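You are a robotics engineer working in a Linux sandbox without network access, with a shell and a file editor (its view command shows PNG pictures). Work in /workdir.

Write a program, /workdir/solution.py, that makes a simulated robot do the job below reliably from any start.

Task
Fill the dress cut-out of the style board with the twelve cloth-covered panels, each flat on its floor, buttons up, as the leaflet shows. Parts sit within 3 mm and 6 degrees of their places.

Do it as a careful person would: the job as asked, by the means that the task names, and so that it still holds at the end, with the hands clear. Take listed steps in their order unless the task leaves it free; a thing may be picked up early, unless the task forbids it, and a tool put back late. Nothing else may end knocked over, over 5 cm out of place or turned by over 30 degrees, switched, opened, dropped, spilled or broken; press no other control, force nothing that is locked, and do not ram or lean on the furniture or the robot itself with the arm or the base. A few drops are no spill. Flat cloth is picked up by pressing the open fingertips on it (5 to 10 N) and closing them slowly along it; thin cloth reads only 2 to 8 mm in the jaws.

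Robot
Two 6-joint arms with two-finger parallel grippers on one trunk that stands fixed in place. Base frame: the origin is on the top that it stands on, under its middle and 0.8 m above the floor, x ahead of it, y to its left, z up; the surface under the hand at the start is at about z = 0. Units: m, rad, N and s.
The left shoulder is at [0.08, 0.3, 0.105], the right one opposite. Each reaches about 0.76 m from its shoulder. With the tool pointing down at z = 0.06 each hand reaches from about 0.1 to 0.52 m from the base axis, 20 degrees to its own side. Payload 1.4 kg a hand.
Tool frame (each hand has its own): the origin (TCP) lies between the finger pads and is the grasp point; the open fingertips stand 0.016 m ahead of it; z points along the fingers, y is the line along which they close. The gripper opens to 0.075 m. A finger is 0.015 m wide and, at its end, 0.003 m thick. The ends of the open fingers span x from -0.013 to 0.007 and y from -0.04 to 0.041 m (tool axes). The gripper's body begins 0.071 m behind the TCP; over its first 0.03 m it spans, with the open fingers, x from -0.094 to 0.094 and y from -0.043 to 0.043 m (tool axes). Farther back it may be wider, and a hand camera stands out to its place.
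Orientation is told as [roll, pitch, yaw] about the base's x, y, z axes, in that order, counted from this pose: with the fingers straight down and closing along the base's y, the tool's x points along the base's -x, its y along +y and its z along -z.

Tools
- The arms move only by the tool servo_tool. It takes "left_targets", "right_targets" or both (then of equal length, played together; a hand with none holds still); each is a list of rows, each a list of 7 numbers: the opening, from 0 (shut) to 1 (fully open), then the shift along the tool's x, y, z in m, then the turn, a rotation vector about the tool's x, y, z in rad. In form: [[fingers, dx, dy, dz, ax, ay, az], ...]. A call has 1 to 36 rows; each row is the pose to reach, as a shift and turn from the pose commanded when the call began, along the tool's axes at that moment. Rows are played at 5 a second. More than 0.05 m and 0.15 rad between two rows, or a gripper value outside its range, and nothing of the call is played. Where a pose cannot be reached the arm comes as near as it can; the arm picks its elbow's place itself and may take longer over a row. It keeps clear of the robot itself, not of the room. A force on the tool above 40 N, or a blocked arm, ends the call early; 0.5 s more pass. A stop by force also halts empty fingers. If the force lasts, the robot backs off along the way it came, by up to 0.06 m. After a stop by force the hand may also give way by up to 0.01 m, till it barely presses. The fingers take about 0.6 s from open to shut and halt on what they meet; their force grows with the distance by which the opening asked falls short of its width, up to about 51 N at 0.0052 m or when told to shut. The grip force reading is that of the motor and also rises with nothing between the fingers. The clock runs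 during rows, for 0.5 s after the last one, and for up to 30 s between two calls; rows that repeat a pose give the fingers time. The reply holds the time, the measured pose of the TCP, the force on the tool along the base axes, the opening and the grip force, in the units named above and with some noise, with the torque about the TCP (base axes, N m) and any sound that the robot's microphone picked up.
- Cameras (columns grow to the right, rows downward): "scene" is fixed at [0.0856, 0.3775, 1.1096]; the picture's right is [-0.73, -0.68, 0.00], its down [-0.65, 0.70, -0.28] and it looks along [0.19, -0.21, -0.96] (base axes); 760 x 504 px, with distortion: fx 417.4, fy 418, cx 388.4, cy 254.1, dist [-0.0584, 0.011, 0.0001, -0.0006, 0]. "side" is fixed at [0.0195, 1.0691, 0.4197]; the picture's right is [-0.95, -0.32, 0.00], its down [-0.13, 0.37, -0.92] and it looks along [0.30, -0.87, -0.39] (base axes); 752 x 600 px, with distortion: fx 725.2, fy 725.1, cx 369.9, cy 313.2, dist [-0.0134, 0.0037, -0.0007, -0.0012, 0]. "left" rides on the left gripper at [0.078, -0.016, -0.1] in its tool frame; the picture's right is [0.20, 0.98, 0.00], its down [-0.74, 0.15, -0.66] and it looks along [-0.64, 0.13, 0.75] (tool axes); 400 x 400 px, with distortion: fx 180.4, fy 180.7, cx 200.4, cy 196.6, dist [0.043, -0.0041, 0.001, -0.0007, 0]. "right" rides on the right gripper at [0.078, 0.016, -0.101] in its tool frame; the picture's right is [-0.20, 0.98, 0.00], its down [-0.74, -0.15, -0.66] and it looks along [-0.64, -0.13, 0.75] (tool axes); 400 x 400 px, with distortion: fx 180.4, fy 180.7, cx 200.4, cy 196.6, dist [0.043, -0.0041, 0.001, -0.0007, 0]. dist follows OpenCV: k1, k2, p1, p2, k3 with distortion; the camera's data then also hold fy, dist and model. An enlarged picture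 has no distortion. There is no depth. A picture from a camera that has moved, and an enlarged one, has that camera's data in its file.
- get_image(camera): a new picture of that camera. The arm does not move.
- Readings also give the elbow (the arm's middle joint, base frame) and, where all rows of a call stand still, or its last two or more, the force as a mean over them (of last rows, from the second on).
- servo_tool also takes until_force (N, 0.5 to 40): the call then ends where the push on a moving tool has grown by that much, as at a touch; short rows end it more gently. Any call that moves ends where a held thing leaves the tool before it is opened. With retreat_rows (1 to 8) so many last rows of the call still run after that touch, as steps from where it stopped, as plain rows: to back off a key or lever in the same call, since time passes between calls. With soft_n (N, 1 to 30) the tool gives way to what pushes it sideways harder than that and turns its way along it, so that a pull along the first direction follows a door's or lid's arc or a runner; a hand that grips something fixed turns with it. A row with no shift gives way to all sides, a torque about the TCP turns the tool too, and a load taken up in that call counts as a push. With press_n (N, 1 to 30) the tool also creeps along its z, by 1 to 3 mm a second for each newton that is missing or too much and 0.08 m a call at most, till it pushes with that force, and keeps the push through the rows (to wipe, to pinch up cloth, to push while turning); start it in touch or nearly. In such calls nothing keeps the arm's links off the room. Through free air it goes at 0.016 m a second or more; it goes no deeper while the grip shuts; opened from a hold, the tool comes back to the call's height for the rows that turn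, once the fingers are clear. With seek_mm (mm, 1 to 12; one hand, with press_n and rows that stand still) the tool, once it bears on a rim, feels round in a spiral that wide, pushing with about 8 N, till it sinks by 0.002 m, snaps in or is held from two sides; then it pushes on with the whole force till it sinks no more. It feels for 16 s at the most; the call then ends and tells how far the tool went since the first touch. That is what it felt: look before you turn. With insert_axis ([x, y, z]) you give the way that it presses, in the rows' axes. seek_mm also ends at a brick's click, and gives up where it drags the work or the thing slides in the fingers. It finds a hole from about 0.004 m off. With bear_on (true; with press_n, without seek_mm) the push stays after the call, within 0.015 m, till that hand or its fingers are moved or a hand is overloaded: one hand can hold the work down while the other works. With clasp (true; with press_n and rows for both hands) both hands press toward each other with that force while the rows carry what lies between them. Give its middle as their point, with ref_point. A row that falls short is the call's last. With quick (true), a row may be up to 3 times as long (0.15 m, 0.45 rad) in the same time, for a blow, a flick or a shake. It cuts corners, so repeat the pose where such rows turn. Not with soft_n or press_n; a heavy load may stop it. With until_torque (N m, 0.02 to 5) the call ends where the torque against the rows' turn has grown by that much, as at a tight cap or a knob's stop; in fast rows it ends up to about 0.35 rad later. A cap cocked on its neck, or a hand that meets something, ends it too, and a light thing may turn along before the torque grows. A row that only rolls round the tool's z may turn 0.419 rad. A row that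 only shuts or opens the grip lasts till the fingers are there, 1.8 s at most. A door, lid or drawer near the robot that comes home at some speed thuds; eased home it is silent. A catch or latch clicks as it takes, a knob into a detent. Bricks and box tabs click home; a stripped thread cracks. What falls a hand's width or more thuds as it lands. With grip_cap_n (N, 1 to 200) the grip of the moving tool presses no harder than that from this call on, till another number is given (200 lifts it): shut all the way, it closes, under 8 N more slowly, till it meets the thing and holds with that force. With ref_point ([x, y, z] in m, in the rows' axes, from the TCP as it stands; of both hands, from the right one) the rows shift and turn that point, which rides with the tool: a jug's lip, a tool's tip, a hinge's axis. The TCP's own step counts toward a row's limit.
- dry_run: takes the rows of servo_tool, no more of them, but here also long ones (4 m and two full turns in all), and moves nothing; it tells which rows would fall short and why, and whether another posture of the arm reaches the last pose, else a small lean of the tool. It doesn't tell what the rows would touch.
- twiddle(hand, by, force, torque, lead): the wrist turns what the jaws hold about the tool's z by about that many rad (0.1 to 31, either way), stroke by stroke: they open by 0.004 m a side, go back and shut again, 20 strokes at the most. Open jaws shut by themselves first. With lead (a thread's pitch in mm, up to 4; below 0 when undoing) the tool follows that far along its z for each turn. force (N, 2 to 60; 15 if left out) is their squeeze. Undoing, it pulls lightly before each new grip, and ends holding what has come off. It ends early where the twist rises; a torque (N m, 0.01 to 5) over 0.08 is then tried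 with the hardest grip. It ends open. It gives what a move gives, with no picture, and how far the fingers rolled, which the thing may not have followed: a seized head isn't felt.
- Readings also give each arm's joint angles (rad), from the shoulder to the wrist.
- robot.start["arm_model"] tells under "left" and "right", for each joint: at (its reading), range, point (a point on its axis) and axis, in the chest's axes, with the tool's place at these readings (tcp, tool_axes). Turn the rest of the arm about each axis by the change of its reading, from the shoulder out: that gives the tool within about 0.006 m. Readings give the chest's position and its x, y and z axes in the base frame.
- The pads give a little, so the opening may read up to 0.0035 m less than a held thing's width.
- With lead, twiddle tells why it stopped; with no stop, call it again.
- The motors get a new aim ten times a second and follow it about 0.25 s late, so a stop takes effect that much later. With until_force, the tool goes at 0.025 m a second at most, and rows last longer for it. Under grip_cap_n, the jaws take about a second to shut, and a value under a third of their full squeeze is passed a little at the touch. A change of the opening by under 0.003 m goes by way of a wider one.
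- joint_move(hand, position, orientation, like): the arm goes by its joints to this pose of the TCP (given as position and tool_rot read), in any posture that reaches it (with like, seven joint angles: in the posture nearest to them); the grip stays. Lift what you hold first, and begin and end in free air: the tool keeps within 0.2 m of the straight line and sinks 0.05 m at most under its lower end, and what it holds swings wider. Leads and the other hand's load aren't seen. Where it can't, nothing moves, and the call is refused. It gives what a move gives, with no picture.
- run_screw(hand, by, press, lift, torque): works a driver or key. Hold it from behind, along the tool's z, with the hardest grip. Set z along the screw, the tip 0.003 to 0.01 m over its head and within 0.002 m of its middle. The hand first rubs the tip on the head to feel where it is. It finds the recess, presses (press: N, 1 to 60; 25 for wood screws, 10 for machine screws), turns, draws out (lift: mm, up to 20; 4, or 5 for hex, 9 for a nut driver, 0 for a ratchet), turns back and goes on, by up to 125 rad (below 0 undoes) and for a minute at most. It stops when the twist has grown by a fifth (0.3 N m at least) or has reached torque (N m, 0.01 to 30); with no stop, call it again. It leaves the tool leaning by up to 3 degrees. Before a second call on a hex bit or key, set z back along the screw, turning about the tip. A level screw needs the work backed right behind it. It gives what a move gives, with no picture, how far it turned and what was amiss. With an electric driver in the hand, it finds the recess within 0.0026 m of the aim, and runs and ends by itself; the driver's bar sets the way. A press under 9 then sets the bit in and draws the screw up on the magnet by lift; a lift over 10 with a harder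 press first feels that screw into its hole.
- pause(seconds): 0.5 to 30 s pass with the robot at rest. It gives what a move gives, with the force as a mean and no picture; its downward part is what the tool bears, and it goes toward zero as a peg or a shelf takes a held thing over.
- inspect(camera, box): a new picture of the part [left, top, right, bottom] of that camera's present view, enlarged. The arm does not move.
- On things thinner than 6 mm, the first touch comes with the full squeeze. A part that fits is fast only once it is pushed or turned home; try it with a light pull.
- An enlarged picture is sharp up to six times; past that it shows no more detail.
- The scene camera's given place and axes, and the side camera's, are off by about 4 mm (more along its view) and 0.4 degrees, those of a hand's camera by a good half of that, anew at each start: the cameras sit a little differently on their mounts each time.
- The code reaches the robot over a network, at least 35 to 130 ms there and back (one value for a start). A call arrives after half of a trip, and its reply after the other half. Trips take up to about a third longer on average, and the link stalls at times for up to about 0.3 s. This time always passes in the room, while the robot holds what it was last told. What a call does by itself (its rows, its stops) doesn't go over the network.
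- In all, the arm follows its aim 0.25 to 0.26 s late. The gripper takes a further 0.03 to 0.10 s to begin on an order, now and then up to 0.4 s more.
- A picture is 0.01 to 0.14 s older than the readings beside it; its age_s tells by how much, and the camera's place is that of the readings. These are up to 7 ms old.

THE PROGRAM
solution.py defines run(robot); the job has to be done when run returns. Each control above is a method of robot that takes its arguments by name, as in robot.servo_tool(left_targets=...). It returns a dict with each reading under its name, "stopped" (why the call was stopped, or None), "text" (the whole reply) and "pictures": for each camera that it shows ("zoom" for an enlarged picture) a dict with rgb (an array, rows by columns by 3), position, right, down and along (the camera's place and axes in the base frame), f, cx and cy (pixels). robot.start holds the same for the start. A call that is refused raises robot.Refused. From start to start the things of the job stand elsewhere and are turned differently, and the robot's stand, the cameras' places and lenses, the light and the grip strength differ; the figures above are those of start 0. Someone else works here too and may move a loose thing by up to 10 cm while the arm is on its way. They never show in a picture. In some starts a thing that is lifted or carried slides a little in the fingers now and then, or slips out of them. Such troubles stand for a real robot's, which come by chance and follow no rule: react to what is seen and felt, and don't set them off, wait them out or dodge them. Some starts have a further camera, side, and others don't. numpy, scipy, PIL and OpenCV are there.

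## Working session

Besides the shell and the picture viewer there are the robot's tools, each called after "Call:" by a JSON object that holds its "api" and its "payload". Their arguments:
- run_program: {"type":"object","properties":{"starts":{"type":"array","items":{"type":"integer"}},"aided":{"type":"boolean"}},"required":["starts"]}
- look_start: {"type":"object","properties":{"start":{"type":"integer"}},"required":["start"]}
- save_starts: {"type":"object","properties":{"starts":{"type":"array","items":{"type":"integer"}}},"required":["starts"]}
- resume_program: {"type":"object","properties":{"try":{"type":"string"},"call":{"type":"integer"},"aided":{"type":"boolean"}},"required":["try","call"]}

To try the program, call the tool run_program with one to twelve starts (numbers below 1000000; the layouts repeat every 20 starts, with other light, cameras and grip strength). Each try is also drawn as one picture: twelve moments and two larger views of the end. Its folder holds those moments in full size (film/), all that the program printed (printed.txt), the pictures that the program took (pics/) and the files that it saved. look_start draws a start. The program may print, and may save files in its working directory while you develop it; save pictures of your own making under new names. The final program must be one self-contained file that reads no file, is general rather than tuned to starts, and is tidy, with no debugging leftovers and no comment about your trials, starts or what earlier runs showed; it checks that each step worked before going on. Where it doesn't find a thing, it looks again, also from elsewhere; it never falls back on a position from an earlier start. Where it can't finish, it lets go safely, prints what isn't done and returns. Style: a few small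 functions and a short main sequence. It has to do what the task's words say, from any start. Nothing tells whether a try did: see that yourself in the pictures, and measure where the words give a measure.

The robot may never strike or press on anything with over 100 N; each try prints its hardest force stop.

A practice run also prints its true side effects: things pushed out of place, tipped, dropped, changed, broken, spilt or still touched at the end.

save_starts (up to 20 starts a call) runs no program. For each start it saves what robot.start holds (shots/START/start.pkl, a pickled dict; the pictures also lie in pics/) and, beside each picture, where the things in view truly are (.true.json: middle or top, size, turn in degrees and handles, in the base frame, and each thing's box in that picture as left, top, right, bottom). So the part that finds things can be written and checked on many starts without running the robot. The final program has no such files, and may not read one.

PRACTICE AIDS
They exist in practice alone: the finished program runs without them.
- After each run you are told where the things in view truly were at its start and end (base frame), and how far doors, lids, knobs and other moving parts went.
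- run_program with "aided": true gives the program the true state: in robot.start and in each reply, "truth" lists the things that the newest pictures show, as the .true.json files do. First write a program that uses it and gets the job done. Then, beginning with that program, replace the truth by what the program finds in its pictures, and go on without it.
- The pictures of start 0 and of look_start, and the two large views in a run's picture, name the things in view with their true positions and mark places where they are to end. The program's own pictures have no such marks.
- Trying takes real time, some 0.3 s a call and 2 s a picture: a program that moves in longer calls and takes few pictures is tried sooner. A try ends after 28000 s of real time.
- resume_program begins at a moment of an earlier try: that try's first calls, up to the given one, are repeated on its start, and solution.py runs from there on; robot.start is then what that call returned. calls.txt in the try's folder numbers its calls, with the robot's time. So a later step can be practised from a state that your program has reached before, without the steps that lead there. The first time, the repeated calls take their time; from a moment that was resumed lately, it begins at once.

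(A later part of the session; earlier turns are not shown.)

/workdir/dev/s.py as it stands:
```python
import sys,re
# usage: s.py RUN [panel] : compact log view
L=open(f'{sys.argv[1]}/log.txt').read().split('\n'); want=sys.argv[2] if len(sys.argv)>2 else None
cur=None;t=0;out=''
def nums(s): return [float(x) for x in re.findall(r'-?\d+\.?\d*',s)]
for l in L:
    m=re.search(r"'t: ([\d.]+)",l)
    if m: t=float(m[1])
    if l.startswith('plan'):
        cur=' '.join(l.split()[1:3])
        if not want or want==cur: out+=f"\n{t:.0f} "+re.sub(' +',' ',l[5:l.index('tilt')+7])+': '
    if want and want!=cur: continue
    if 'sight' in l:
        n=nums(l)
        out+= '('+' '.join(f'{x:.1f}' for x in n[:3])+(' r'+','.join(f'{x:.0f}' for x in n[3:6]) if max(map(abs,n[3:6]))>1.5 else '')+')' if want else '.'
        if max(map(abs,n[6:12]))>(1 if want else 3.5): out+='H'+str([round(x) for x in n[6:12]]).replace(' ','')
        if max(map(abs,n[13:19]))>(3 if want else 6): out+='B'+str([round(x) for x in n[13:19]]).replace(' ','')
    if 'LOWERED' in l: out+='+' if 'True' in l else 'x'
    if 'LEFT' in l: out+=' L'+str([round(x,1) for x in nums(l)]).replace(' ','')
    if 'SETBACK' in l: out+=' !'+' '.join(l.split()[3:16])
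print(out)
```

Call:
{"api": "run_program", "payload": {"starts": [120,123,129,138]}}

```text
start 120: the program ran to its end; ended at 745 s after 319 calls; force stops 0; side effects: none; picture: runs/016_start120/film.png
truly, at the start (base frame, m): dress style board middle [0.332, 0.21, 0.011], turned -90.0 degrees; pink bodice panel middle [0.426, 0.008, 0.024], turned -84.0 degrees; yellow bodice panel middle [0.174, 0.598, 0.015], turned -106.0 degrees; green sleeve panel middle [0.468, -0.25, 0.015], turned -177.0 degrees; blue sleeve panel middle [0.358, 0.414, 0.024], turned 96.0 degrees; purple waistband panel middle [0.279, 0.401, 0.024], turned -51.0 degrees; orange peplum panel middle [0.43, -0.078, 0.024], turned -10.0 degrees; teal peplum panel middle [0.365, 0.591, 0.015], turned -37.0 degrees; blue gore panel middle [0.23, -0.082, 0.024], turned -100.0 degrees; red gore panel middle [0.325, 0.01, 0.024], turned -78.0 degrees; green gore panel middle [0.439, 0.406, 0.024], turned -85.0 degrees; yellow flounce panel middle [0.424, 0.498, 0.024], turned -5.0 degrees; pink flounce panel middle [0.228, 0.006, 0.024], turned 174.0 degrees; yellow tailor chalk middle [0.326, -0.312, 0.004], turned -70.0 degrees; pattern weight middle [0.33, -0.43, 0.02], turned -90.0 degrees; first panel board middle [0.332, 0.457, 0.007], turned -90.0 degrees
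truly, at the end (base frame, m): dress style board middle [0.332, 0.21, 0.011], turned -90.0 degrees; pink bodice panel middle [0.424, 0.236, 0.029], turned -90.0 degrees; yellow bodice panel middle [0.424, 0.184, 0.029], turned -90.0 degrees; green sleeve panel middle [0.432, 0.285, 0.029], turned -90.0 degrees; blue sleeve panel middle [0.433, 0.135, 0.029], turned -90.0 degrees; purple waistband panel middle [0.365, 0.21, 0.029], turned -90.0 degrees; orange peplum panel middle [0.332, 0.245, 0.029], turned -90.0 degrees; teal peplum panel middle [0.332, 0.177, 0.029], turned -90.0 degrees; blue gore panel middle [0.277, 0.249, 0.029], turned -90.0 degrees; red gore panel middle [0.277, 0.211, 0.029], turned -90.0 degrees; green gore panel middle [0.277, 0.171, 0.029], turned -90.0 degrees; yellow flounce panel middle [0.218, 0.259, 0.029], turned -89.0 degrees; pink flounce panel middle [0.219, 0.164, 0.029], turned -89.0 degrees; pattern weight middle [0.35, -0.515, 0.02], turned -90.0 degrees; pattern weight middle [0.33, -0.43, 0.02], turned -90.0 degrees; green tape measure middle [0.206, -0.36, 0.002], its own corners [[0.167, -0.297, 0.0], [0.221, -0.268, 0.0], [0.203, -0.273, 0.0], [0.149, -0.303, 0.0]], 97% lying open
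All twelve panels sit in the cut-out.

start 123: the program ran to its end; ended at 765 s after 324 calls; force stops 0; side effects: none; picture: runs/016_start123/film.png
truly, at the start (base frame, m): dress style board middle [0.332, 0.21, 0.011], turned -90.0 degrees; pink bodice panel middle [0.426, 0.008, 0.024], turned -84.0 degrees; yellow bodice panel middle [0.272, 0.394, 0.024], turned 93.0 degrees; green sleeve panel middle [0.402, -0.209, 0.015], turned -179.0 degrees; blue sleeve panel middle [0.425, 0.59, 0.015], turned -157.0 degrees; purple waistband panel middle [0.238, 0.527, 0.024], turned -10.0 degrees; orange peplum panel middle [0.619, -0.173, 0.015], turned -126.0 degrees; teal peplum panel middle [0.442, 0.412, 0.024], turned 23.0 degrees; blue gore panel middle [0.23, -0.082, 0.024], turned -100.0 degrees; red gore panel middle [0.322, -0.084, 0.024], turned -174.0 degrees; green gore panel middle [0.253, 0.584, 0.015], turned -89.0 degrees; yellow flounce panel middle [0.424, 0.498, 0.024], turned -5.0 degrees; pink flounce panel middle [0.228, 0.006, 0.024], turned 174.0 degrees; yellow tailor chalk middle [0.326, -0.312, 0.004], turned -70.0 degrees; pattern weight middle [0.33, -0.43, 0.02], turned -90.0 degrees; first panel board middle [0.332, 0.457, 0.007], turned -90.0 degrees
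truly, at the end (base frame, m): dress style board middle [0.332, 0.21, 0.011], turned -90.0 degrees; pink bodice panel middle [0.424, 0.236, 0.029], turned -90.0 degrees; yellow bodice panel middle [0.424, 0.184, 0.029], turned -90.0 degrees; green sleeve panel middle [0.434, 0.285, 0.029], turned -90.0 degrees; blue sleeve panel middle [0.434, 0.135, 0.029], turned -90.0 degrees; purple waistband panel middle [0.366, 0.211, 0.029], turned -90.0 degrees; orange peplum panel middle [0.333, 0.244, 0.029], turned -90.0 degrees; teal peplum panel middle [0.333, 0.176, 0.029], turned -90.0 degrees; blue gore panel middle [0.279, 0.249, 0.029], turned -90.0 degrees; red gore panel middle [0.278, 0.211, 0.029], turned -90.0 degrees; green gore panel middle [0.277, 0.171, 0.029], turned -90.0 degrees; yellow flounce panel middle [0.219, 0.257, 0.029], turned -90.0 degrees; pink flounce panel middle [0.218, 0.161, 0.029], turned -90.0 degrees; pattern weight middle [0.35, -0.515, 0.02], turned -90.0 degrees; pattern weight middle [0.33, -0.43, 0.02], turned -90.0 degrees; green tape measure middle [0.206, -0.36, 0.002], its own corners [[0.167, -0.297, 0.0], [0.221, -0.268, 0.0], [0.203, -0.273, 0.0], [0.149, -0.303, 0.0]], 97% lying open
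red gore: it isn't where it was
All twelve panels sit in the cut-out.

start 129: the program ran to its end; ended at 499 s after 189 calls; force stops 0; side effects: none; picture: runs/016_start129/film.png
truly, at the start (base frame, m): dress style board middle [0.382, 0.21, 0.011], turned -90.0 degrees; pink bodice panel middle [0.558, -0.219, 0.015], turned -61.0 degrees; yellow bodice panel middle [0.333, 0.599, 0.015], turned -57.0 degrees; green sleeve panel middle [0.381, -0.07, 0.024], turned -110.0 degrees; blue sleeve panel middle [0.383, 0.497, 0.024], turned -115.0 degrees; purple waistband panel middle [0.668, 0.553, 0.015], turned -79.0 degrees; orange peplum panel middle [0.424, -0.186, 0.015], turned -82.0 degrees; teal peplum panel middle [0.264, 0.417, 0.024], turned 146.0 degrees; blue gore panel middle [0.27, -0.081, 0.024], turned -100.0 degrees; red gore panel middle [0.474, 0.016, 0.024], turned 136.0 degrees; green gore panel middle [0.489, 0.406, 0.024], turned -85.0 degrees; yellow flounce panel middle [0.474, 0.498, 0.024], turned -5.0 degrees; pink flounce panel middle [0.269, 0.007, 0.024], turned 174.0 degrees; yellow tailor chalk middle [0.376, -0.312, 0.004], turned -70.0 degrees; pattern weight middle [0.38, -0.43, 0.02], turned -90.0 degrees; first panel board middle [0.382, 0.457, 0.007], turned -90.0 degrees
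truly, at the end (base frame, m): dress style board middle [0.382, 0.21, 0.011], turned -90.0 degrees; pink bodice panel middle [0.473, 0.235, 0.029], turned -90.0 degrees; yellow bodice panel middle [0.474, 0.184, 0.029], turned -90.0 degrees; green sleeve panel middle [0.484, 0.284, 0.029], turned -90.0 degrees; blue sleeve panel middle [0.484, 0.135, 0.029], turned -90.0 degrees; purple waistband panel middle [0.683, 0.557, 0.015], turned -77.0 degrees; orange peplum panel middle [0.424, -0.186, 0.015], turned -82.0 degrees; teal peplum panel middle [0.264, 0.417, 0.024], turned 146.0 degrees; blue gore panel middle [0.27, -0.081, 0.024], turned -100.0 degrees; red gore panel middle [0.474, 0.016, 0.024], turned 136.0 degrees; green gore panel middle [0.49, 0.406, 0.024], turned -85.0 degrees; yellow flounce panel middle [0.474, 0.498, 0.024], turned -5.0 degrees; pink flounce panel middle [0.269, 0.007, 0.024], turned 174.0 degrees; green tape measure middle [0.256, -0.36, 0.002], its own corners [[0.217, -0.297, 0.0], [0.271, -0.268, 0.0], [0.253, -0.273, 0.0], [0.199, -0.303, 0.0]], 97% lying open; pattern weight middle [0.38, -0.43, 0.02], turned -90.0 degrees; pattern weight middle [0.4, -0.515, 0.02], turned -90.0 degrees
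purple waistband: the left arm doesn't reach there
purple waistband: the left arm doesn't reach there
purple waistband: the left arm doesn't reach there
purple waistband: the left arm doesn't reach there
Not in place: purple waistband, orange peplum, teal peplum, blue gore, green gore, red gore, yellow flounce, pink flounce

start 138: the program ran to its end; ended at 846 s after 330 calls; force stops 0; side effects: none; picture: runs/016_start138/film.png
truly, at the start (base frame, m): dress style board middle [0.332, 0.06, 0.011], turned -90.0 degrees; pink bodice panel middle [0.426, -0.142, 0.024], turned -84.0 degrees; yellow bodice panel middle [0.24, 0.26, 0.024], turned -98.0 degrees; green sleeve panel middle [0.333, -0.244, 0.024], turned 33.0 degrees; blue sleeve panel middle [0.333, 0.347, 0.024], turned -115.0 degrees; purple waistband panel middle [0.141, 0.234, 0.015], turned 59.0 degrees; orange peplum panel middle [0.48, -0.3, 0.015], turned -41.0 degrees; teal peplum panel middle [0.216, 0.448, 0.015], turned 146.0 degrees; blue gore panel middle [0.208, -0.243, 0.024], turned -176.0 degrees; red gore panel middle [0.325, -0.14, 0.024], turned -78.0 degrees; green gore panel middle [0.44, 0.256, 0.024], turned -85.0 degrees; yellow flounce panel middle [0.424, 0.348, 0.024], turned -5.0 degrees; pink flounce panel middle [0.228, -0.144, 0.024], turned 174.0 degrees; first panel board middle [0.332, 0.307, 0.007], turned -90.0 degrees; second panel board middle [0.332, -0.187, 0.007], turned -90.0 degrees; yellow tailor chalk middle [0.326, -0.462, 0.004], turned -70.0 degrees
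truly, at the end (base frame, m): dress style board middle [0.332, 0.06, 0.011], turned -90.0 degrees; pink bodice panel middle [0.424, 0.086, 0.029], turned -90.0 degrees; yellow bodice panel middle [0.423, 0.035, 0.029], turned -90.0 degrees; green sleeve panel middle [0.433, 0.135, 0.029], turned -90.0 degrees; blue sleeve panel middle [0.434, -0.014, 0.029], turned -90.0 degrees; purple waistband panel middle [0.367, 0.061, 0.029], turned -91.0 degrees; orange peplum panel middle [0.332, 0.095, 0.029], turned -90.0 degrees; teal peplum panel middle [0.333, 0.028, 0.029], turned -89.0 degrees; blue gore panel middle [0.277, 0.097, 0.029], turned -90.0 degrees; red gore panel middle [0.277, 0.06, 0.029], turned -90.0 degrees; green gore panel middle [0.278, 0.022, 0.029], turned -90.0 degrees; yellow flounce panel middle [0.218, 0.108, 0.029], turned -90.0 degrees; pink flounce panel middle [0.219, 0.013, 0.029], turned -90.0 degrees; green tape measure middle [0.206, -0.51, 0.002], its own corners [[0.167, -0.447, 0.0], [0.221, -0.418, 0.0], [0.203, -0.423, 0.0], [0.149, -0.453, 0.0]], 97% lying open; yellow tailor chalk middle [0.326, -0.462, 0.004], turned -70.0 degrees; pattern weight middle [0.33, -0.58, 0.02], turned -90.0 degrees
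green sleeve: it isn't where it was
All twelve panels sit in the cut-out.
```

```bash
cd /workdir; cp -r src dev/src_v3; for s in 120 123 138 129; do python3 dev/s.py runs/016_start$s; done; grep CHECK runs/016_start120/log.txt | tail -12
```

```text
114 pink bodice left seat tilt 16: .....+ L[-0.9,0.4,0.1,0.0,0.0,0.2]
153 yellow bodice left seat tilt 8 : ......+ L[-0.3,0.6,0.1,0.1,-0.1,0.1]
199 green sleeve right [ 95. -55.] tilt 16: .B[-6,-2,-1,0,0,0]
244 green sleeve left seat tilt 8 : ....+ L[0.3,-0.9,-0.0,-0.1,-0.1,0.3]
298 blue sleeve left seat tilt -8: ....+ L[0.0,-0.1,0.4,0.0,0.1,0.4]
338 purple waistband left seat tilt 8 : ....+ L[0.1,-0.8,-0.1,-0.1,0.0,0.3]
377 orange peplum right [ 95. -55.] tilt 16: .
420 orange peplum left seat tilt 8 : .....+ L[1.5,-1.6,-0.5,-0.2,0.0,-3.7]
476 teal peplum left seat tilt 8 : ....+ L[-1.1,-1.3,0.1,-0.1,0.0,0.2]
519 blue gore left seat tilt 8 : .....+ L[-0.5,0.3,0.0,-0.1,-0.1,0.2]
564 green gore left seat tilt 8 : .....+ L[0.9,-0.1,-0.3,-0.2,0.0,0.1]
605 red gore left seat tilt 8 : ....+ L[-0.8,-0.2,0.0,-0.2,0.1,-0.1]
649 yellow flounce left seat tilt 8 : ....+ L[1.2,-0.5,0.0,0.1,0.0,-0.1]
694 pink flounce left seat tilt 8 : ....+ L[-1.0,-0.3,0.4,0.1,-0.1,0.4]

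114 pink bodice left seat tilt 16: ....+ L[0.5,0.4,0.4,0.1,0.1,0.1]
151 yellow bodice left seat tilt 0 : ....+ L[0.2,0.7,0.4,0.0,0.1,-0.1]
190 green sleeve right [ 95. -55.] tilt 16: .
238 green sleeve left seat tilt 8 : ....+ L[0.5,0.9,0.0,-0.1,-0.1,0.2]
291 blue sleeve left seat tilt 8 : ....+ L[0.2,0.8,0.4,0.0,0.2,0.2]
334 purple waistband left seat tilt 0 : ....+ L[-0.4,0.3,-0.1,-0.1,0.0,0.1]
372 orange peplum right [ 95. -55.] tilt 28: .
424 orange peplum left seat tilt 0 : ....+ L[-0.1,0.9,-0.3,-0.2,-0.1,0.4]
472 teal peplum left seat tilt 0 : ....+ L[0.8,-0.1,0.1,-0.1,-0.0,-0.4]
509 blue gore left seat tilt 8 : ....+ L[0.9,1.0,-0.0,-0.1,-0.1,0.3]
552 green gore left seat tilt 0 : .....+ L[0.9,0.3,-0.2,-0.2,-0.0,-0.0]
597 red gore left seat tilt 16:  !it isn't where it was
611 red gore left seat tilt 16: .......+ L[-1.0,1.1,-0.5,-0.3,0.1,-0.3]
665 yellow flounce left seat tilt 8 : ....+ L[0.6,0.4,0.2,0.0,-0.1,-0.1]
711 pink flounce left seat tilt 0 : ....+ L[0.8,-0.5,0.9,0.1,-0.0,-0.2]

118 pink bodice right seat tilt 22: ....+ L[-0.1,0.1,-0.0,0.0,-0.0,-0.1]
169 yellow bodice left seat tilt 16: ....+ L[-1.0,-0.7,0.1,0.1,0.0,0.5]
229 green sleeve right [ 95. -55.] tilt 8 :  !it isn't where it was
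255 green sleeve right [ 95. -55.] tilt 8 : .
286 green sleeve left seat tilt 16: .....+ L[0.2,0.2,0.0,-0.1,-0.1,0.1]
340 blue sleeve left seat tilt 22: ....+ L[-1.6,0.8,0.3,-0.0,-0.0,0.5]
384 purple waistband left seat tilt 0 : .....+ L[-0.5,0.2,-0.2,0.1,0.0,-0.4]
432 orange peplum right seat tilt 16: ........+ L[-0.6,-0.7,-0.2,-0.2,-0.1,-0.3]
503 teal peplum left seat tilt 0 : ....+ L[-1.6,-0.4,-0.2,-0.0,-0.1,0.1]
557 blue gore right seat tilt 16: ....+ L[0.7,0.5,-0.1,0.0,-0.0,0.0]
618 green gore left seat tilt 8 : ....+ L[-0.7,0.9,-0.4,-0.3,0.0,0.4]
671 red gore right seat tilt 8 : ....+ L[0.3,0.2,-0.1,-0.1,-0.1,-0.1]
730 yellow flounce left seat tilt 8 : ....+ L[-0.8,-0.2,-0.1,0.1,0.1,0.1]
782 pink flounce right seat tilt 8 : ....+ L[-0.5,0.5,0.3,-0.0,0.0,0.1]

104 pink bodice right [ 95. -55.] tilt 22: .
150 pink bodice left seat tilt 8 : .....+ L[-0.1,-0.7,0.3,0.1,0.0,0.9]
202 yellow bodice left seat tilt 8 : ....+ L[-0.7,0.1,0.2,0.1,-0.1,-0.2]
240 green sleeve left seat tilt 16: ....+ L[1.1,0.6,0.1,0.0,-0.2,-0.0]
276 blue sleeve left seat tilt 16: ....+ L[-0.4,0.7,0.2,0.0,0.0,-0.2]
311 purple waistband left [ 95. -55.] tilt 52:  !it doesn't show between the fingers
331 purple waistband left [ 95. -55.] tilt 52:  !it doesn't show in the fingers
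398 purple waistband left [ 95. -55.] tilt 52:  !it doesn't show in the fingers
481 purple waistband left [ 95. -55.] tilt 52:  !the left arm doesn't reach there
CHECK pink bodice [ 0.04  0.59  0.01  0.03 -0.01 -0.09]
CHECK yellow bodice [-0.04  0.67  0.    0.01 -0.01  0.08]
CHECK green sleeve [ 0.92 -0.8  -0.   -0.   -0.02  0.14]
CHECK blue sleeve [-0.02 -0.31 -0.01 -0.   -0.    0.29]
CHECK purple waistband [ 0.27 -0.89 -0.02 -0.01  0.    0.32]
CHECK orange peplum [-1.06 -0.54 -0.05 -0.04 -0.01  0.07]
CHECK teal peplum [-0.77 -0.14 -0.    0.01  0.    0.05]
CHECK blue gore [-0.45  0.13 -0.01 -0.01 -0.   -0.02]
CHECK green gore [ 0.99  0.06 -0.01 -0.01 -0.01  0.16]
CHECK red gore [-0.63 -0.32  0.    0.02 -0.    0.02]
CHECK yellow flounce [-0.58 -0.24  0.02  0.03 -0.    0.82]
CHECK pink flounce [-1.3   0.38  0.02  0.02  0.    0.72]
```

View /workdir/runs/016_start120/film.png

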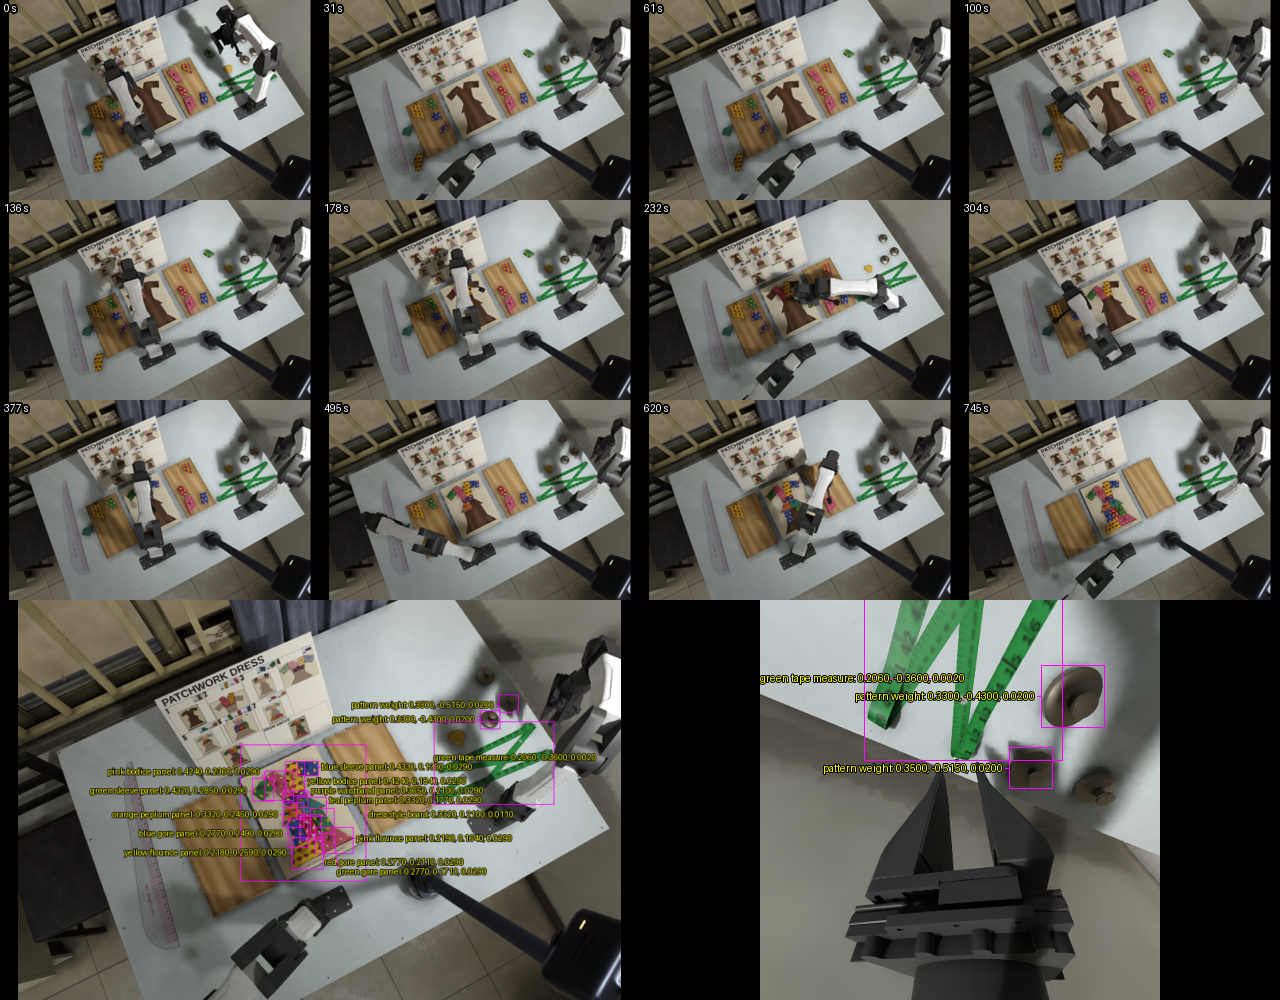

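```bash
cd /workdir; awk '/^plan purple/{f=1} f' runs/016_start129/log.txt | cut -c1-260 | head -90; grep -E "^error|^mount|loose purple" runs/016_start129/log.txt
```

```text
plan purple waistband left [ 95. -55.] tilt 52 10.64 [ 0.33  1.02  0.87  0.36 -0.26 -0.22] [-0.8  -0.28  2.58  0.03 -0.44 -0.39]
      call 36 [] ['t: 319.4'] [-8.3 -3.1 -0.8] dq [  3.21  -0.83 -10.25   5.7    1.63   3.6 ] q [ 0.23  0.4   1.61  0.32 -0.26 -0.27]
      call 21 [] ['t: 324.1'] [-6.2 -2.3  0.9] dq [ 1.46  0.81 -3.54  9.94  7.12  5.45] q [ 0.32  0.92  0.88  0.46 -0.27 -0.23]
   find purple waistband 0.84
 spot 3.23 0.88 0.3 0.84
 seen [-12.65   1.85  -2.45  -2.71   1.74   2.1 ] 17.05
      call 23 [] ['t: 329.5'] [15.1  5.  -0.5] dq [  0.84  12.16 -13.92   7.14  -2.78  -3.69] q [ 0.34  1.13  0.59  0.57 -0.31 -0.21]
 near [ 2.34 -0.98 -0.59  0.04  0.03  0.06] 0.27
SETBACK purple waistband it doesn't show between the fingers
      call 2 [] ['t: 330.6'] [15.4  5.7  1.3] dq [ 1.13 -2.1   5.32 -5.08 -1.07 -0.11] q [ 0.34  1.15  0.58  0.58 -0.31 -0.22]
plan purple waistband left [ 95. -55.] tilt 52 12.4 [ 0.34  1.13  0.67  0.51 -0.31 -0.21] [-0.8  -0.28  2.58  0.03 -0.44 -0.39]
      call 14 [] ['t: 334.2'] [13.8  5.4  0.5] dq [-5.46 -4.1  10.44 -7.94  2.57 -4.44] q [ 0.33  1.03  0.66  0.61 -0.32 -0.22]
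   find purple waistband 0.86
 spot 2.85 0.9 0.33 0.87
 seen [ 3.91  0.21  2.29  0.39 -0.09 -0.5 ] 19.21
      call 13 [] ['t: 337.6'] [15.3  5.2 -0.3] dq [  4.25  -5.1    9.01  -4.47 -11.35   6.41] q [ 0.34  1.12  0.62  0.55 -0.3  -0.21]
 near [-2.98 -0.88  0.8   0.12 -0.21  0.39] 0.86
      call 9 [] ['t: 340.0'] [11.6  3.4 -0.1] dq [ -0.59   6.76 -16.88  12.5   -7.78  -9.41] q [ 0.34  1.11  0.7   0.49 -0.3  -0.22]
 at [-0.9   0.37 -0.2  -0.44  0.01 -0.47]
      call 2 [] ['t: 341.2'] [14.5  4.9 -1.4] dq [  0.29  -9.85  26.18 -23.74   4.2    0.92] q [ 0.34  1.11  0.68  0.5  -0.31 -0.23]
 grip 13.5 60.0
      call 10 [] ['t: 343.7'] [ 6.3  3.  -1.9] dq [ -4.24  12.09 -25.91  19.47   5.46   1.65] q [ 0.33  1.01  0.69  0.6  -0.31 -0.22]
      call 36 [] ['t: 351.5'] [7.9 0.3 0.1] dq [ 0.38 -5.26  8.09 -5.39  9.82  0.45] q [-0.1   0.13  2.03  0.16 -0.38 -0.31]
      call 33 [] ['t: 358.6'] [ 3.9 -2.5  0.9] dq [ 1.05 14.65 -4.72 -2.73 -7.45 -1.36] q [-0.84 -0.42  2.46  0.3  -0.47 -0.43]
   find purple waistband 0.66
   SLID 0.53 [ 0.31  0.41  0.15 -0.26 -0.67 -0.67] False
SETBACK purple waistband it doesn't show in the fingers
      call 5 [] ['t: 360.5'] [ 3.3 -2.4  0.3] dq [-0.04 -0.42  1.06 -0.62 -0.03 -0.03] q [-0.84 -0.41  2.46  0.3  -0.47 -0.43]
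      call 36 [] ['t: 368.3'] [-6.3 -0.6 -0.9] dq [ 6.21 -8.32  1.18 -0.14 -6.5   4.34] q [ 0.11  0.16  2.    0.15 -0.36 -0.28]
      call 33 [] ['t: 375.4'] [-8.7 -2.7 -1.1] dq [-3.7  -1.43  2.64 -5.62 -0.02  4.07] q [ 0.32  1.01  0.7   0.58 -0.32 -0.23]
      call 11 [] ['t: 378.3'] [-15.3  -5.3  -0.9] dq [ -0.95   8.97 -20.33  17.76  -1.85  -2.24] q [ 0.34  1.11  0.67  0.51 -0.31 -0.22]
      call 16 ['press_n', 'insert_axis'] ['t: 382.0'] [10.4  3.5  5.3] dq [  1.08  -4.33  64.45 -92.3    1.12   0.59] q [ 0.33  1.12  0.65  0.53 -0.31 -0.22]
      call 2 [] ['t: 383.2'] [-14.9  -5.1  -0.9] dq [-0.33  2.41 -5.54  8.37  0.43 -0.41] q [ 0.34  1.11  0.71  0.44 -0.31 -0.22]
      call 36 [] ['t: 391.1'] [-1.4 -1.7 -3.1] dq [ -1.79  12.79  -9.53  21.26 -16.91   6.29] q [ 1.    0.73  1.01  0.9  -0.16 -0.1 ]
      call 33 [] ['t: 398.3'] [-0.8  7.1  1.4] dq [ 0.33  6.15 -0.81  3.39  1.17  7.22] q [1.87 0.2  1.63 1.3  0.05 0.06]
     rim 0.98 [ 2.56 -1.07  2.32 -0.06 -0.21 -0.21]
     mark green sleeve 0.95 0.94 [-0.31  0.28  0.1   0.01  0.    0.05] 0.26
     mark pink bodice 0.93 0.89 [-0.13  0.09  0.17  0.02 -0.01 -0.01] 0.05
     mark yellow bodice 0.94 0.91 [-0.07 -0.01  0.05  0.   -0.   -0.07] 0.02
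     mark blue sleeve 0.96 0.96 [ 0.    0.05  0.03 -0.   -0.   -0.12] 0.04
board scene False 0.98 [391.54 204.93  23.58  -0.18  -0.17 -89.83]
   find pink bodice 0.89
CHECK pink bodice [ 0.71 -0.34  0.02 -0.01 -0.01 -0.22]
   find yellow bodice 0.91
CHECK yellow bodice [-0.22  0.32  0.01 -0.01  0.   -0.26]
   find green sleeve 0.94
CHECK green sleeve [ 1.15  1.04  0.01 -0.    0.   -0.04]
   find blue sleeve 0.96
CHECK blue sleeve [-0.41  0.72  0.01 -0.01 -0.   -0.39]
   find purple waistband 0.99
loose purple waistband [685.26 553.16  10.87   0.25   2.28 -76.96] 2.13
plan purple waistband left [ 95. -55.] tilt 52 10.58 [ 0.37  1.03  0.87  0.33 -0.12 -0.1 ] [-0.81 -0.28  2.58  0.03 -0.44 -0.4 ]
      call 36 [] ['t: 409.7'] [0.5 0.6 2.5] dq [  0.87  -0.46 -15.97   9.74   9.23   1.28] q [ 0.69  0.77  1.02  0.64 -0.09 -0.07]
      call 14 [] ['t: 413.1'] [-7.7 -2.4  0.2] dq [  2.99  19.83 -34.79  18.96  -2.37   0.1 ] q [ 0.36  0.92  0.89  0.43 -0.12 -0.1 ]
   find purple waistband 0.86
 spot 3.25 0.89 0.29 0.87
 seen [-7.57  1.59 -1.43 -2.99  1.29  1.2 ] 18.07
      call 23 [] ['t: 418.4'] [ 1.9  1.1 -1.4] dq [  5.55  -7.04  31.08 -19.53   2.3    2.54] q [ 0.37  1.14  0.58  0.56 -0.15 -0.09]
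 near [-3.47 -0.82  1.97  0.12 -0.18  0.21] 0.83
      call 8 [] ['t: 420.7'] [16.3  5.2 -1.1] dq [ -1.49   5.79 -10.95   6.89  -4.06  -3.87] q [ 0.37  1.12  0.66  0.49 -0.15 -0.09]
 at [ 0.08 -0.55  0.29 -0.18  0.06 -0.15]
      call 2 [] ['t: 421.9'] [-3.7 -0.1  0.8] dq [-0.92 -1.55  3.1  -5.48 -1.07 -0.16] q [ 0.37  1.13  0.65  0.5  -0.15 -0.09]
 grip 13.5 60.4
      call 11 [] ['t: 424.6'] [10.8  3.5 -0.7] dq [ -3.01  10.04 -19.63  13.45   0.61   1.45] q [ 0.37  1.02  0.67  0.59 -0.15 -0.09]
      call 36 [] ['t: 432.4'] [ 6.8 -0.8  0.2] dq [-2.14 -2.55  1.4  -3.84  2.71 -0.29] q [-0.04  0.1   2.06  0.15 -0.27 -0.21]
      call 36 [] ['t: 440.1'] [ 1.6 -3.6  0.6] dq [ 0.5   5.63  1.26  0.17 -2.99 -1.26] q [-0.85 -0.42  2.46  0.3  -0.47 -0.43]
      call 1 [] ['t: 440.9'] [ 0.6 -1.  -2.9] dq [-1.97 -1.29  1.95 -1.02 -0.62  0.53] q [-0.85 -0.42  2.46  0.3  -0.47 -0.43]
   find purple waistband 0.66
   SLID 0.59 [ 1.2   0.66  0.32  0.08 -0.09 -0.94] False
SETBACK purple waistband it doesn't show in the fingers
      call 5 [] ['t: 442.8'] [ 1.2 -0.6 -2. ] dq [-0.83  0.35 -0.18 -0.17 -2.44 -1.74] q [-0.86 -0.42  2.46  0.3  -0.47 -0.43]
      call 36 [] ['t: 450.5'] [-6.6 -0.8 -0.9] dq [  3.8   -4.15   2.19   1.04 -10.52  -0.51] q [ 0.08  0.12  2.04  0.13 -0.24 -0.18]
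      call 36 [] ['t: 458.3'] [-15.   -5.5  -2. ] dq [ -4.9    7.59 -17.89   4.45  -0.26   4.2 ] q [ 0.36  1.03  0.66  0.59 -0.16 -0.1 ]
      call 11 [] ['t: 461.0'] [-13.4  -6.   -0.8] dq [  0.12   9.75 -19.56  12.5   -0.02  -0.69] q [ 0.36  1.13  0.61  0.53 -0.16 -0.09]
      call 16 ['press_n', 'insert_axis'] ['t: 464.8'] [-4.3 -2.7  2.9] dq [ -0.37  -9.81  67.08 -86.69   1.12  -0.03] q [ 0.36  1.14  0.59  0.54 -0.16 -0.09]
      call 2 [] ['t: 466.0'] [9.5 2.8 2.4] dq [-0.74  1.67  1.77 -6.19 -2.42 -1.38] q [ 0.36  1.13  0.66  0.45 -0.16 -0.09]
      call 36 [] ['t: 473.7'] [7.2 9.1 2.6] dq [ -2.01  30.89 -57.58  61.9  -20.47   8.01] q [ 0.99  0.75  0.97  0.89 -0.07 -0.03]
      call 33 [] ['t: 480.9'] [-1.3  6.5  2.2] dq [ 3.92  2.49  4.01 -0.71  3.34  5.8 ] q [1.87 0.2  1.63 1.3  0.05 0.06]
     rim 0.98 [-0.   -0.03  2.49 -0.02 -0.2   0.01]
     mark green sleeve 0.95 0.94 [ 0.01  0.05  0.03 -0.    0.01 -0.03] 0.01
     mark pink bodice 0.93 0.88 [ 0.01  0.03  0.14  0.02 -0.   -0.01] 0.01
     mark yellow bodice 0.94 0.91 [ 0.01  0.01  0.01 -0.   -0.   -0.02] 0.0
     mark blue sleeve 0.96 0.96 [ 0.02  0.01  0.1   0.01 -0.02 -0.05] 0.02
board scene False 0.98 [391.54 204.95  23.68  -0.14  -0.17 -89.82]
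   find pink bodice 0.88
CHECK pink bodice [ 0.74 -0.33  0.02 -0.01 -0.01 -0.23]
   find yellow bodice 0.91
CHECK yellow bodice [-0.2   0.33  0.   -0.01 -0.   -0.27]
   find green sleeve 0.94
CHECK green sleeve [ 1.18  1.07  0.   -0.    0.   -0.09]
loose purple waistband [678.3  550.63  10.34   0.46   2.37 -78.08] 2.23
error [-0.06  0.17  0.2   0.16 -1.38 -0.37 11.32 -7.7  -3.25]
error [-0.02  0.12  0.23  0.12 -1.55 -0.31 11.46 -6.96 -3.37]
error [ 0.05  0.15  0.25  0.14 -1.37 -0.19 12.25 -7.66 -3.25]
mount [1.99 0.61 2.77] [0.8946890830993652, 0.9160385727882385]
error [ 0.05  0.08 -0.06  0.71 -2.89 -1.84 11.47 -9.35  2.24]
error [ 0.07  0.08 -0.06  0.66 -2.77 -1.97 11.32 -8.8   2.18]
error [ 0.12 -0.03 -0.02  0.79 -2.69 -1.78 11.54 -9.66  1.77]
mount [-1.05  1.3   0.4 ] [0.9812030792236328, 0.9463956356048584]
loose purple waistband [685.26 553.16  10.87   0.25   2.28 -76.96] 2.13
loose purple waistband [692.53 554.62  11.23   0.24   2.14 -76.5 ] 1.99
```

```bash
cd /workdir; cat dev/v5.py; python3 dev/v5.py 016_start129 324.5 329.8 338 359 
```

```text
from lib import *
F=[]
for a in sys.argv[1:]:
    if '_' in a: Z=zooms(a)
    else: F.append(next((t,f) for t,f in Z if t>=float(a)))
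sheet([cv2.putText(cv2.resize((255*(load(f)['rgb']/255)**.7).astype('u1'),(360,360)),f"{t} {f.split('/')[-1][:-9]}",(3,15),0,.5,(0,255,255)) for t,f in F],min(4,len(F)))
```

View /workdir/pics/a.png

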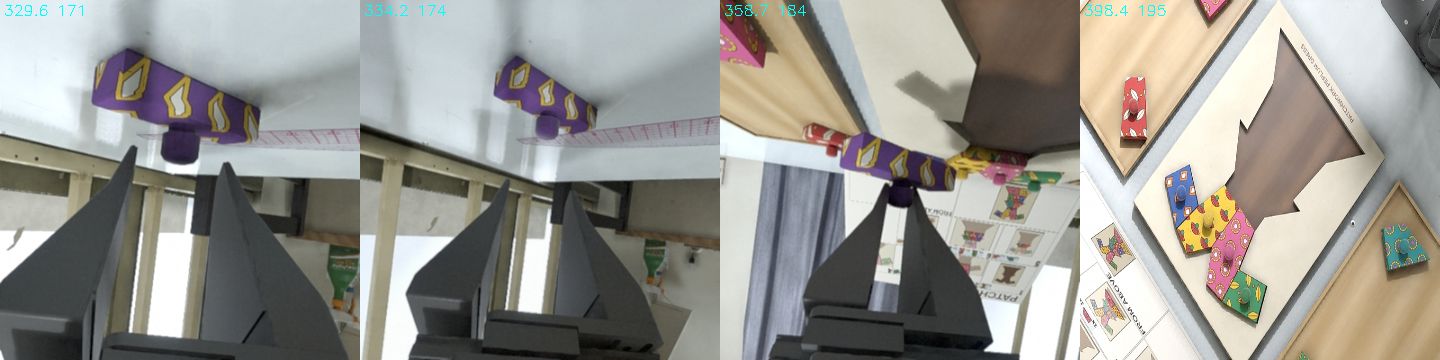

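```bash
cd /workdir; cat dev/ed.py; python3 dev/s.py runs/016_start120 "orange peplum"; python3 dev/s.py runs/016_start138 "orange peplum"; python3 dev/s.py runs/016_start123 "red gore"; cat dev/t12.py; cat dev/lib.py | head -60
```

```text
def sub(f,a,b,n=1):
    s=open(f).read(); assert s.count(a)>=1,(f,a); open(f,'w').write(s.replace(a,b) if n==0 else s.replace(a,b,n))
def swap(f,first,next_,new):
    s=open(f).read(); i=s.index(first); j=s.index(next_,i+1) if next_ else len(s); open(f,'w').write(s[:i]+new+s[j:])
A,B,C,D,E,F=('/workdir/src/'+n+'.py' for n in 'a_model b_vision c_arm d_table e_plan f_job'.split())

377 orange peplum right [ 95. -55.] tilt 16: (128.2 -59.8 66.1 r-0,1,61)B[-5,-2,-1,0,0,0]
420 orange peplum left seat tilt 8 : (-7.4 -2.1 56.0)B[4,2,-1,0,0,0](-4.5 -6.2 34.2)(1.3 -0.4 9.7)(0.5 -0.6 8.1)(-0.3 -0.6 -0.4)+ L[1.5,-1.6,-0.5,-0.2,0.0,-3.7]

432 orange peplum right seat tilt 16: (2.8 -6.8 52.9)H[-1,0,0,0,0,0](-4.0 -5.8 31.7)(0.6 1.6 10.8)(0.6 1.2 8.9)(-1.4 2.0 12.3)(2.5 -1.6 7.1)(-1.1 -0.2 9.4)(-0.5 -0.5 -0.2)+ L[-0.6,-0.7,-0.2,-0.2,-0.1,-0.3]

597 red gore left seat tilt 16:  !it isn't where it was
611 red gore left seat tilt 16: (5.2 -6.9 53.3)(-0.0 -44.8 34.5)(1.4 1.2 9.9)(-1.2 -0.9 7.1)(1.6 0.6 11.4)(-0.8 0.3 10.1)(-0.7 0.7 0.1)+ L[-1.0,1.1,-0.5,-0.3,0.1,-0.3]
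from lib import *
import lib
L=[]
lib.log=lambda *a:L.append(a)
rng=np.random.default_rng(int(sys.argv[1]))
for s in range(20):
    class R: start=pickle.load(open(f'shots/{s}/start.pkl','rb'))
    t=Table(R); T=truths(s); t.board=truth_pose(T['dress style board']); t.leaflet=t.board@pose((0,185,-21)); out=[]; t0=time.time()
    if int(sys.argv[1]):
        for a in t.arms:
            F=a.frame(); a.error[:6]=rng.normal(0,1,6)*[.005,.005,.02,0,0,0]+rng.uniform(-1,1,6)*[0,0,0,.08,.05,.07]; a.error[6:]=(F-a.frame())[:3,3]
    for p in t.panels:
        if p.name+' panel' in T: p.loose=truth_pose(T[p.name+' panel'])
    for p in t.panels:
        w=''
        while p.loose is not None:
            try: a,g,pl=plan(t,p)
            except Setback: w+='FAIL'+str(p.loose[:2,3]); break
            w+=a.hand[0].upper()+str(L[-1][5])+(f'({L[-1][6]:.0f})' if L[-1][6]>12 else '')
            p.loose=None if pl is p.seat else t.board@pl
        p.laid=p.seat; out.append(w or '?')
    print(s,t.board[:2,3],' '.join(out),round(time.time()-t0,1))
import glob,pickle,time,json,sys
for f in sorted(glob.glob('/workdir/src/*.py')): exec(compile(open(f).read(),f,'exec'))
np.set_printoptions(precision=2,suppress=True,linewidth=200)
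def rd(r,h): return pose(1000*np.array(r[h+'_position']),Rotation.from_euler('xyz',r[h+'_tool_rot']).as_matrix()@np.diag([-1,1,-1]))
PAN={n:Panel(n) for n in LEAFLET}
def truth_pose(t):
    T=pose([t['centre'][0]*1e3,t['centre'][1]*1e3,t['foot_top_z'][0]*1e3])@spin(np.radians(t['yaw']))
    if t['name'].startswith('dress'): return T@up(21)
    o=PAN[t['name'][:-6]].outline; return T@pose([*-(o.max(0)+o.min(0))/2,THICK])
def overlay(view,items,gain=.7,Z=1):
    im=cv2.resize((255*(view.rgb/255)**gain).astype('u1'),None,fx=Z,fy=Z,interpolation=cv2.INTER_CUBIC)
    for T,o in items:
        o=np.asarray(o,float); o=np.concatenate([np.linspace(a,b,12) for a,b in zip(o,np.roll(o,-1,0))])
        cv2.polylines(im,[np.int32(((view.project(apply(T,at_height(o,0)))+.5)*Z-.5)*8)],True,(0,255,255),1,cv2.LINE_AA,3)
    m=cv2.resize(view.clear(margin=0),None,fx=Z,fy=Z)>.5
    im[cv2.morphologyEx(m.astype('u1'),cv2.MORPH_GRADIENT,np.ones((2,2)))>0]=(255,0,0)
    return im
def sheet(ims,n,name='a',size=None):
    if size: ims=[cv2.resize(i,size,interpolation=cv2.INTER_AREA) for i in ims]
    ims=list(ims)+[ims[0]*0]*(-len(ims)%n)
    cv2.imwrite(f'/workdir/pics/{name}.png',np.vstack([np.hstack(ims[i:i+n]) for i in range(0,len(ims),n)])[...,::-1])
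def undist(p,f=188):
    p=dict(p); K=np.array([[p['f'],0,p['cx']],[0,p['fy'],p['cy']],[0,0,1]]); h,w=p['rgb'].shape[:2]; K2=np.array([[f,0,w/2],[0,f,h/2],[0,0,1.]])
    p.update(rgb=cv2.undistort(p['rgb'],K,np.array(p['dist']),None,K2),f=f,cx=w/2,cy=h/2); return p
DEG=np.array([1,1,1,57.3,57.3,57.3])
def log(*a): print(*a)
def load(f):
    p=json.load(open(f[:-4]+'.json')); p['rgb']=cv2.imread(f)[...,::-1].copy(); return p
def truths(s):
    T={}
    for f in glob.glob(f'/workdir/shots/{s%20}/pics/*.true.json'):
        for t in json.load(open(f))['things']:
            if 'size' in t: T[t['name']]=t
    return T
def zooms(run):
    F=sorted(glob.glob(f'/workdir/runs/{run}/pics/*zoom.png'),key=lambda f:int(f.split('/')[-1].split('_')[0]))
    T=[float(l.split()[1]) for l in open(f'/workdir/runs/{run}/calls.txt') if 'inspect' in l]
    return list(zip(T,F))
def show_rim(v,B,solids,c,R=110,Z=3):
    im=cv2.resize((255*(v.rgb/255)**.7).astype('u1'),None,fx=Z,fy=Z,interpolation=cv2.INTER_CUBIC)
    i,s,ok=edge_offsets(v,B,1,solids); P,W=board_edges()
    for k,d,o in zip(i,s,ok):
        p=(v.project(apply(B,(*P[k],0)))+.5)*Z-.5; cv2.circle(im,tuple(np.int32(p*8).tolist()),10,(0,255,0) if o and abs(d)<.5 else (255,0,0),-1,cv2.LINE_AA,3)
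    x,y=np.int32(np.clip(v.project(c),R,np.array(v.rgb.shape[1::-1])-R))
    return im[(y-R)*Z:(y+R)*Z,(x-R)*Z:(x+R)*Z]
```

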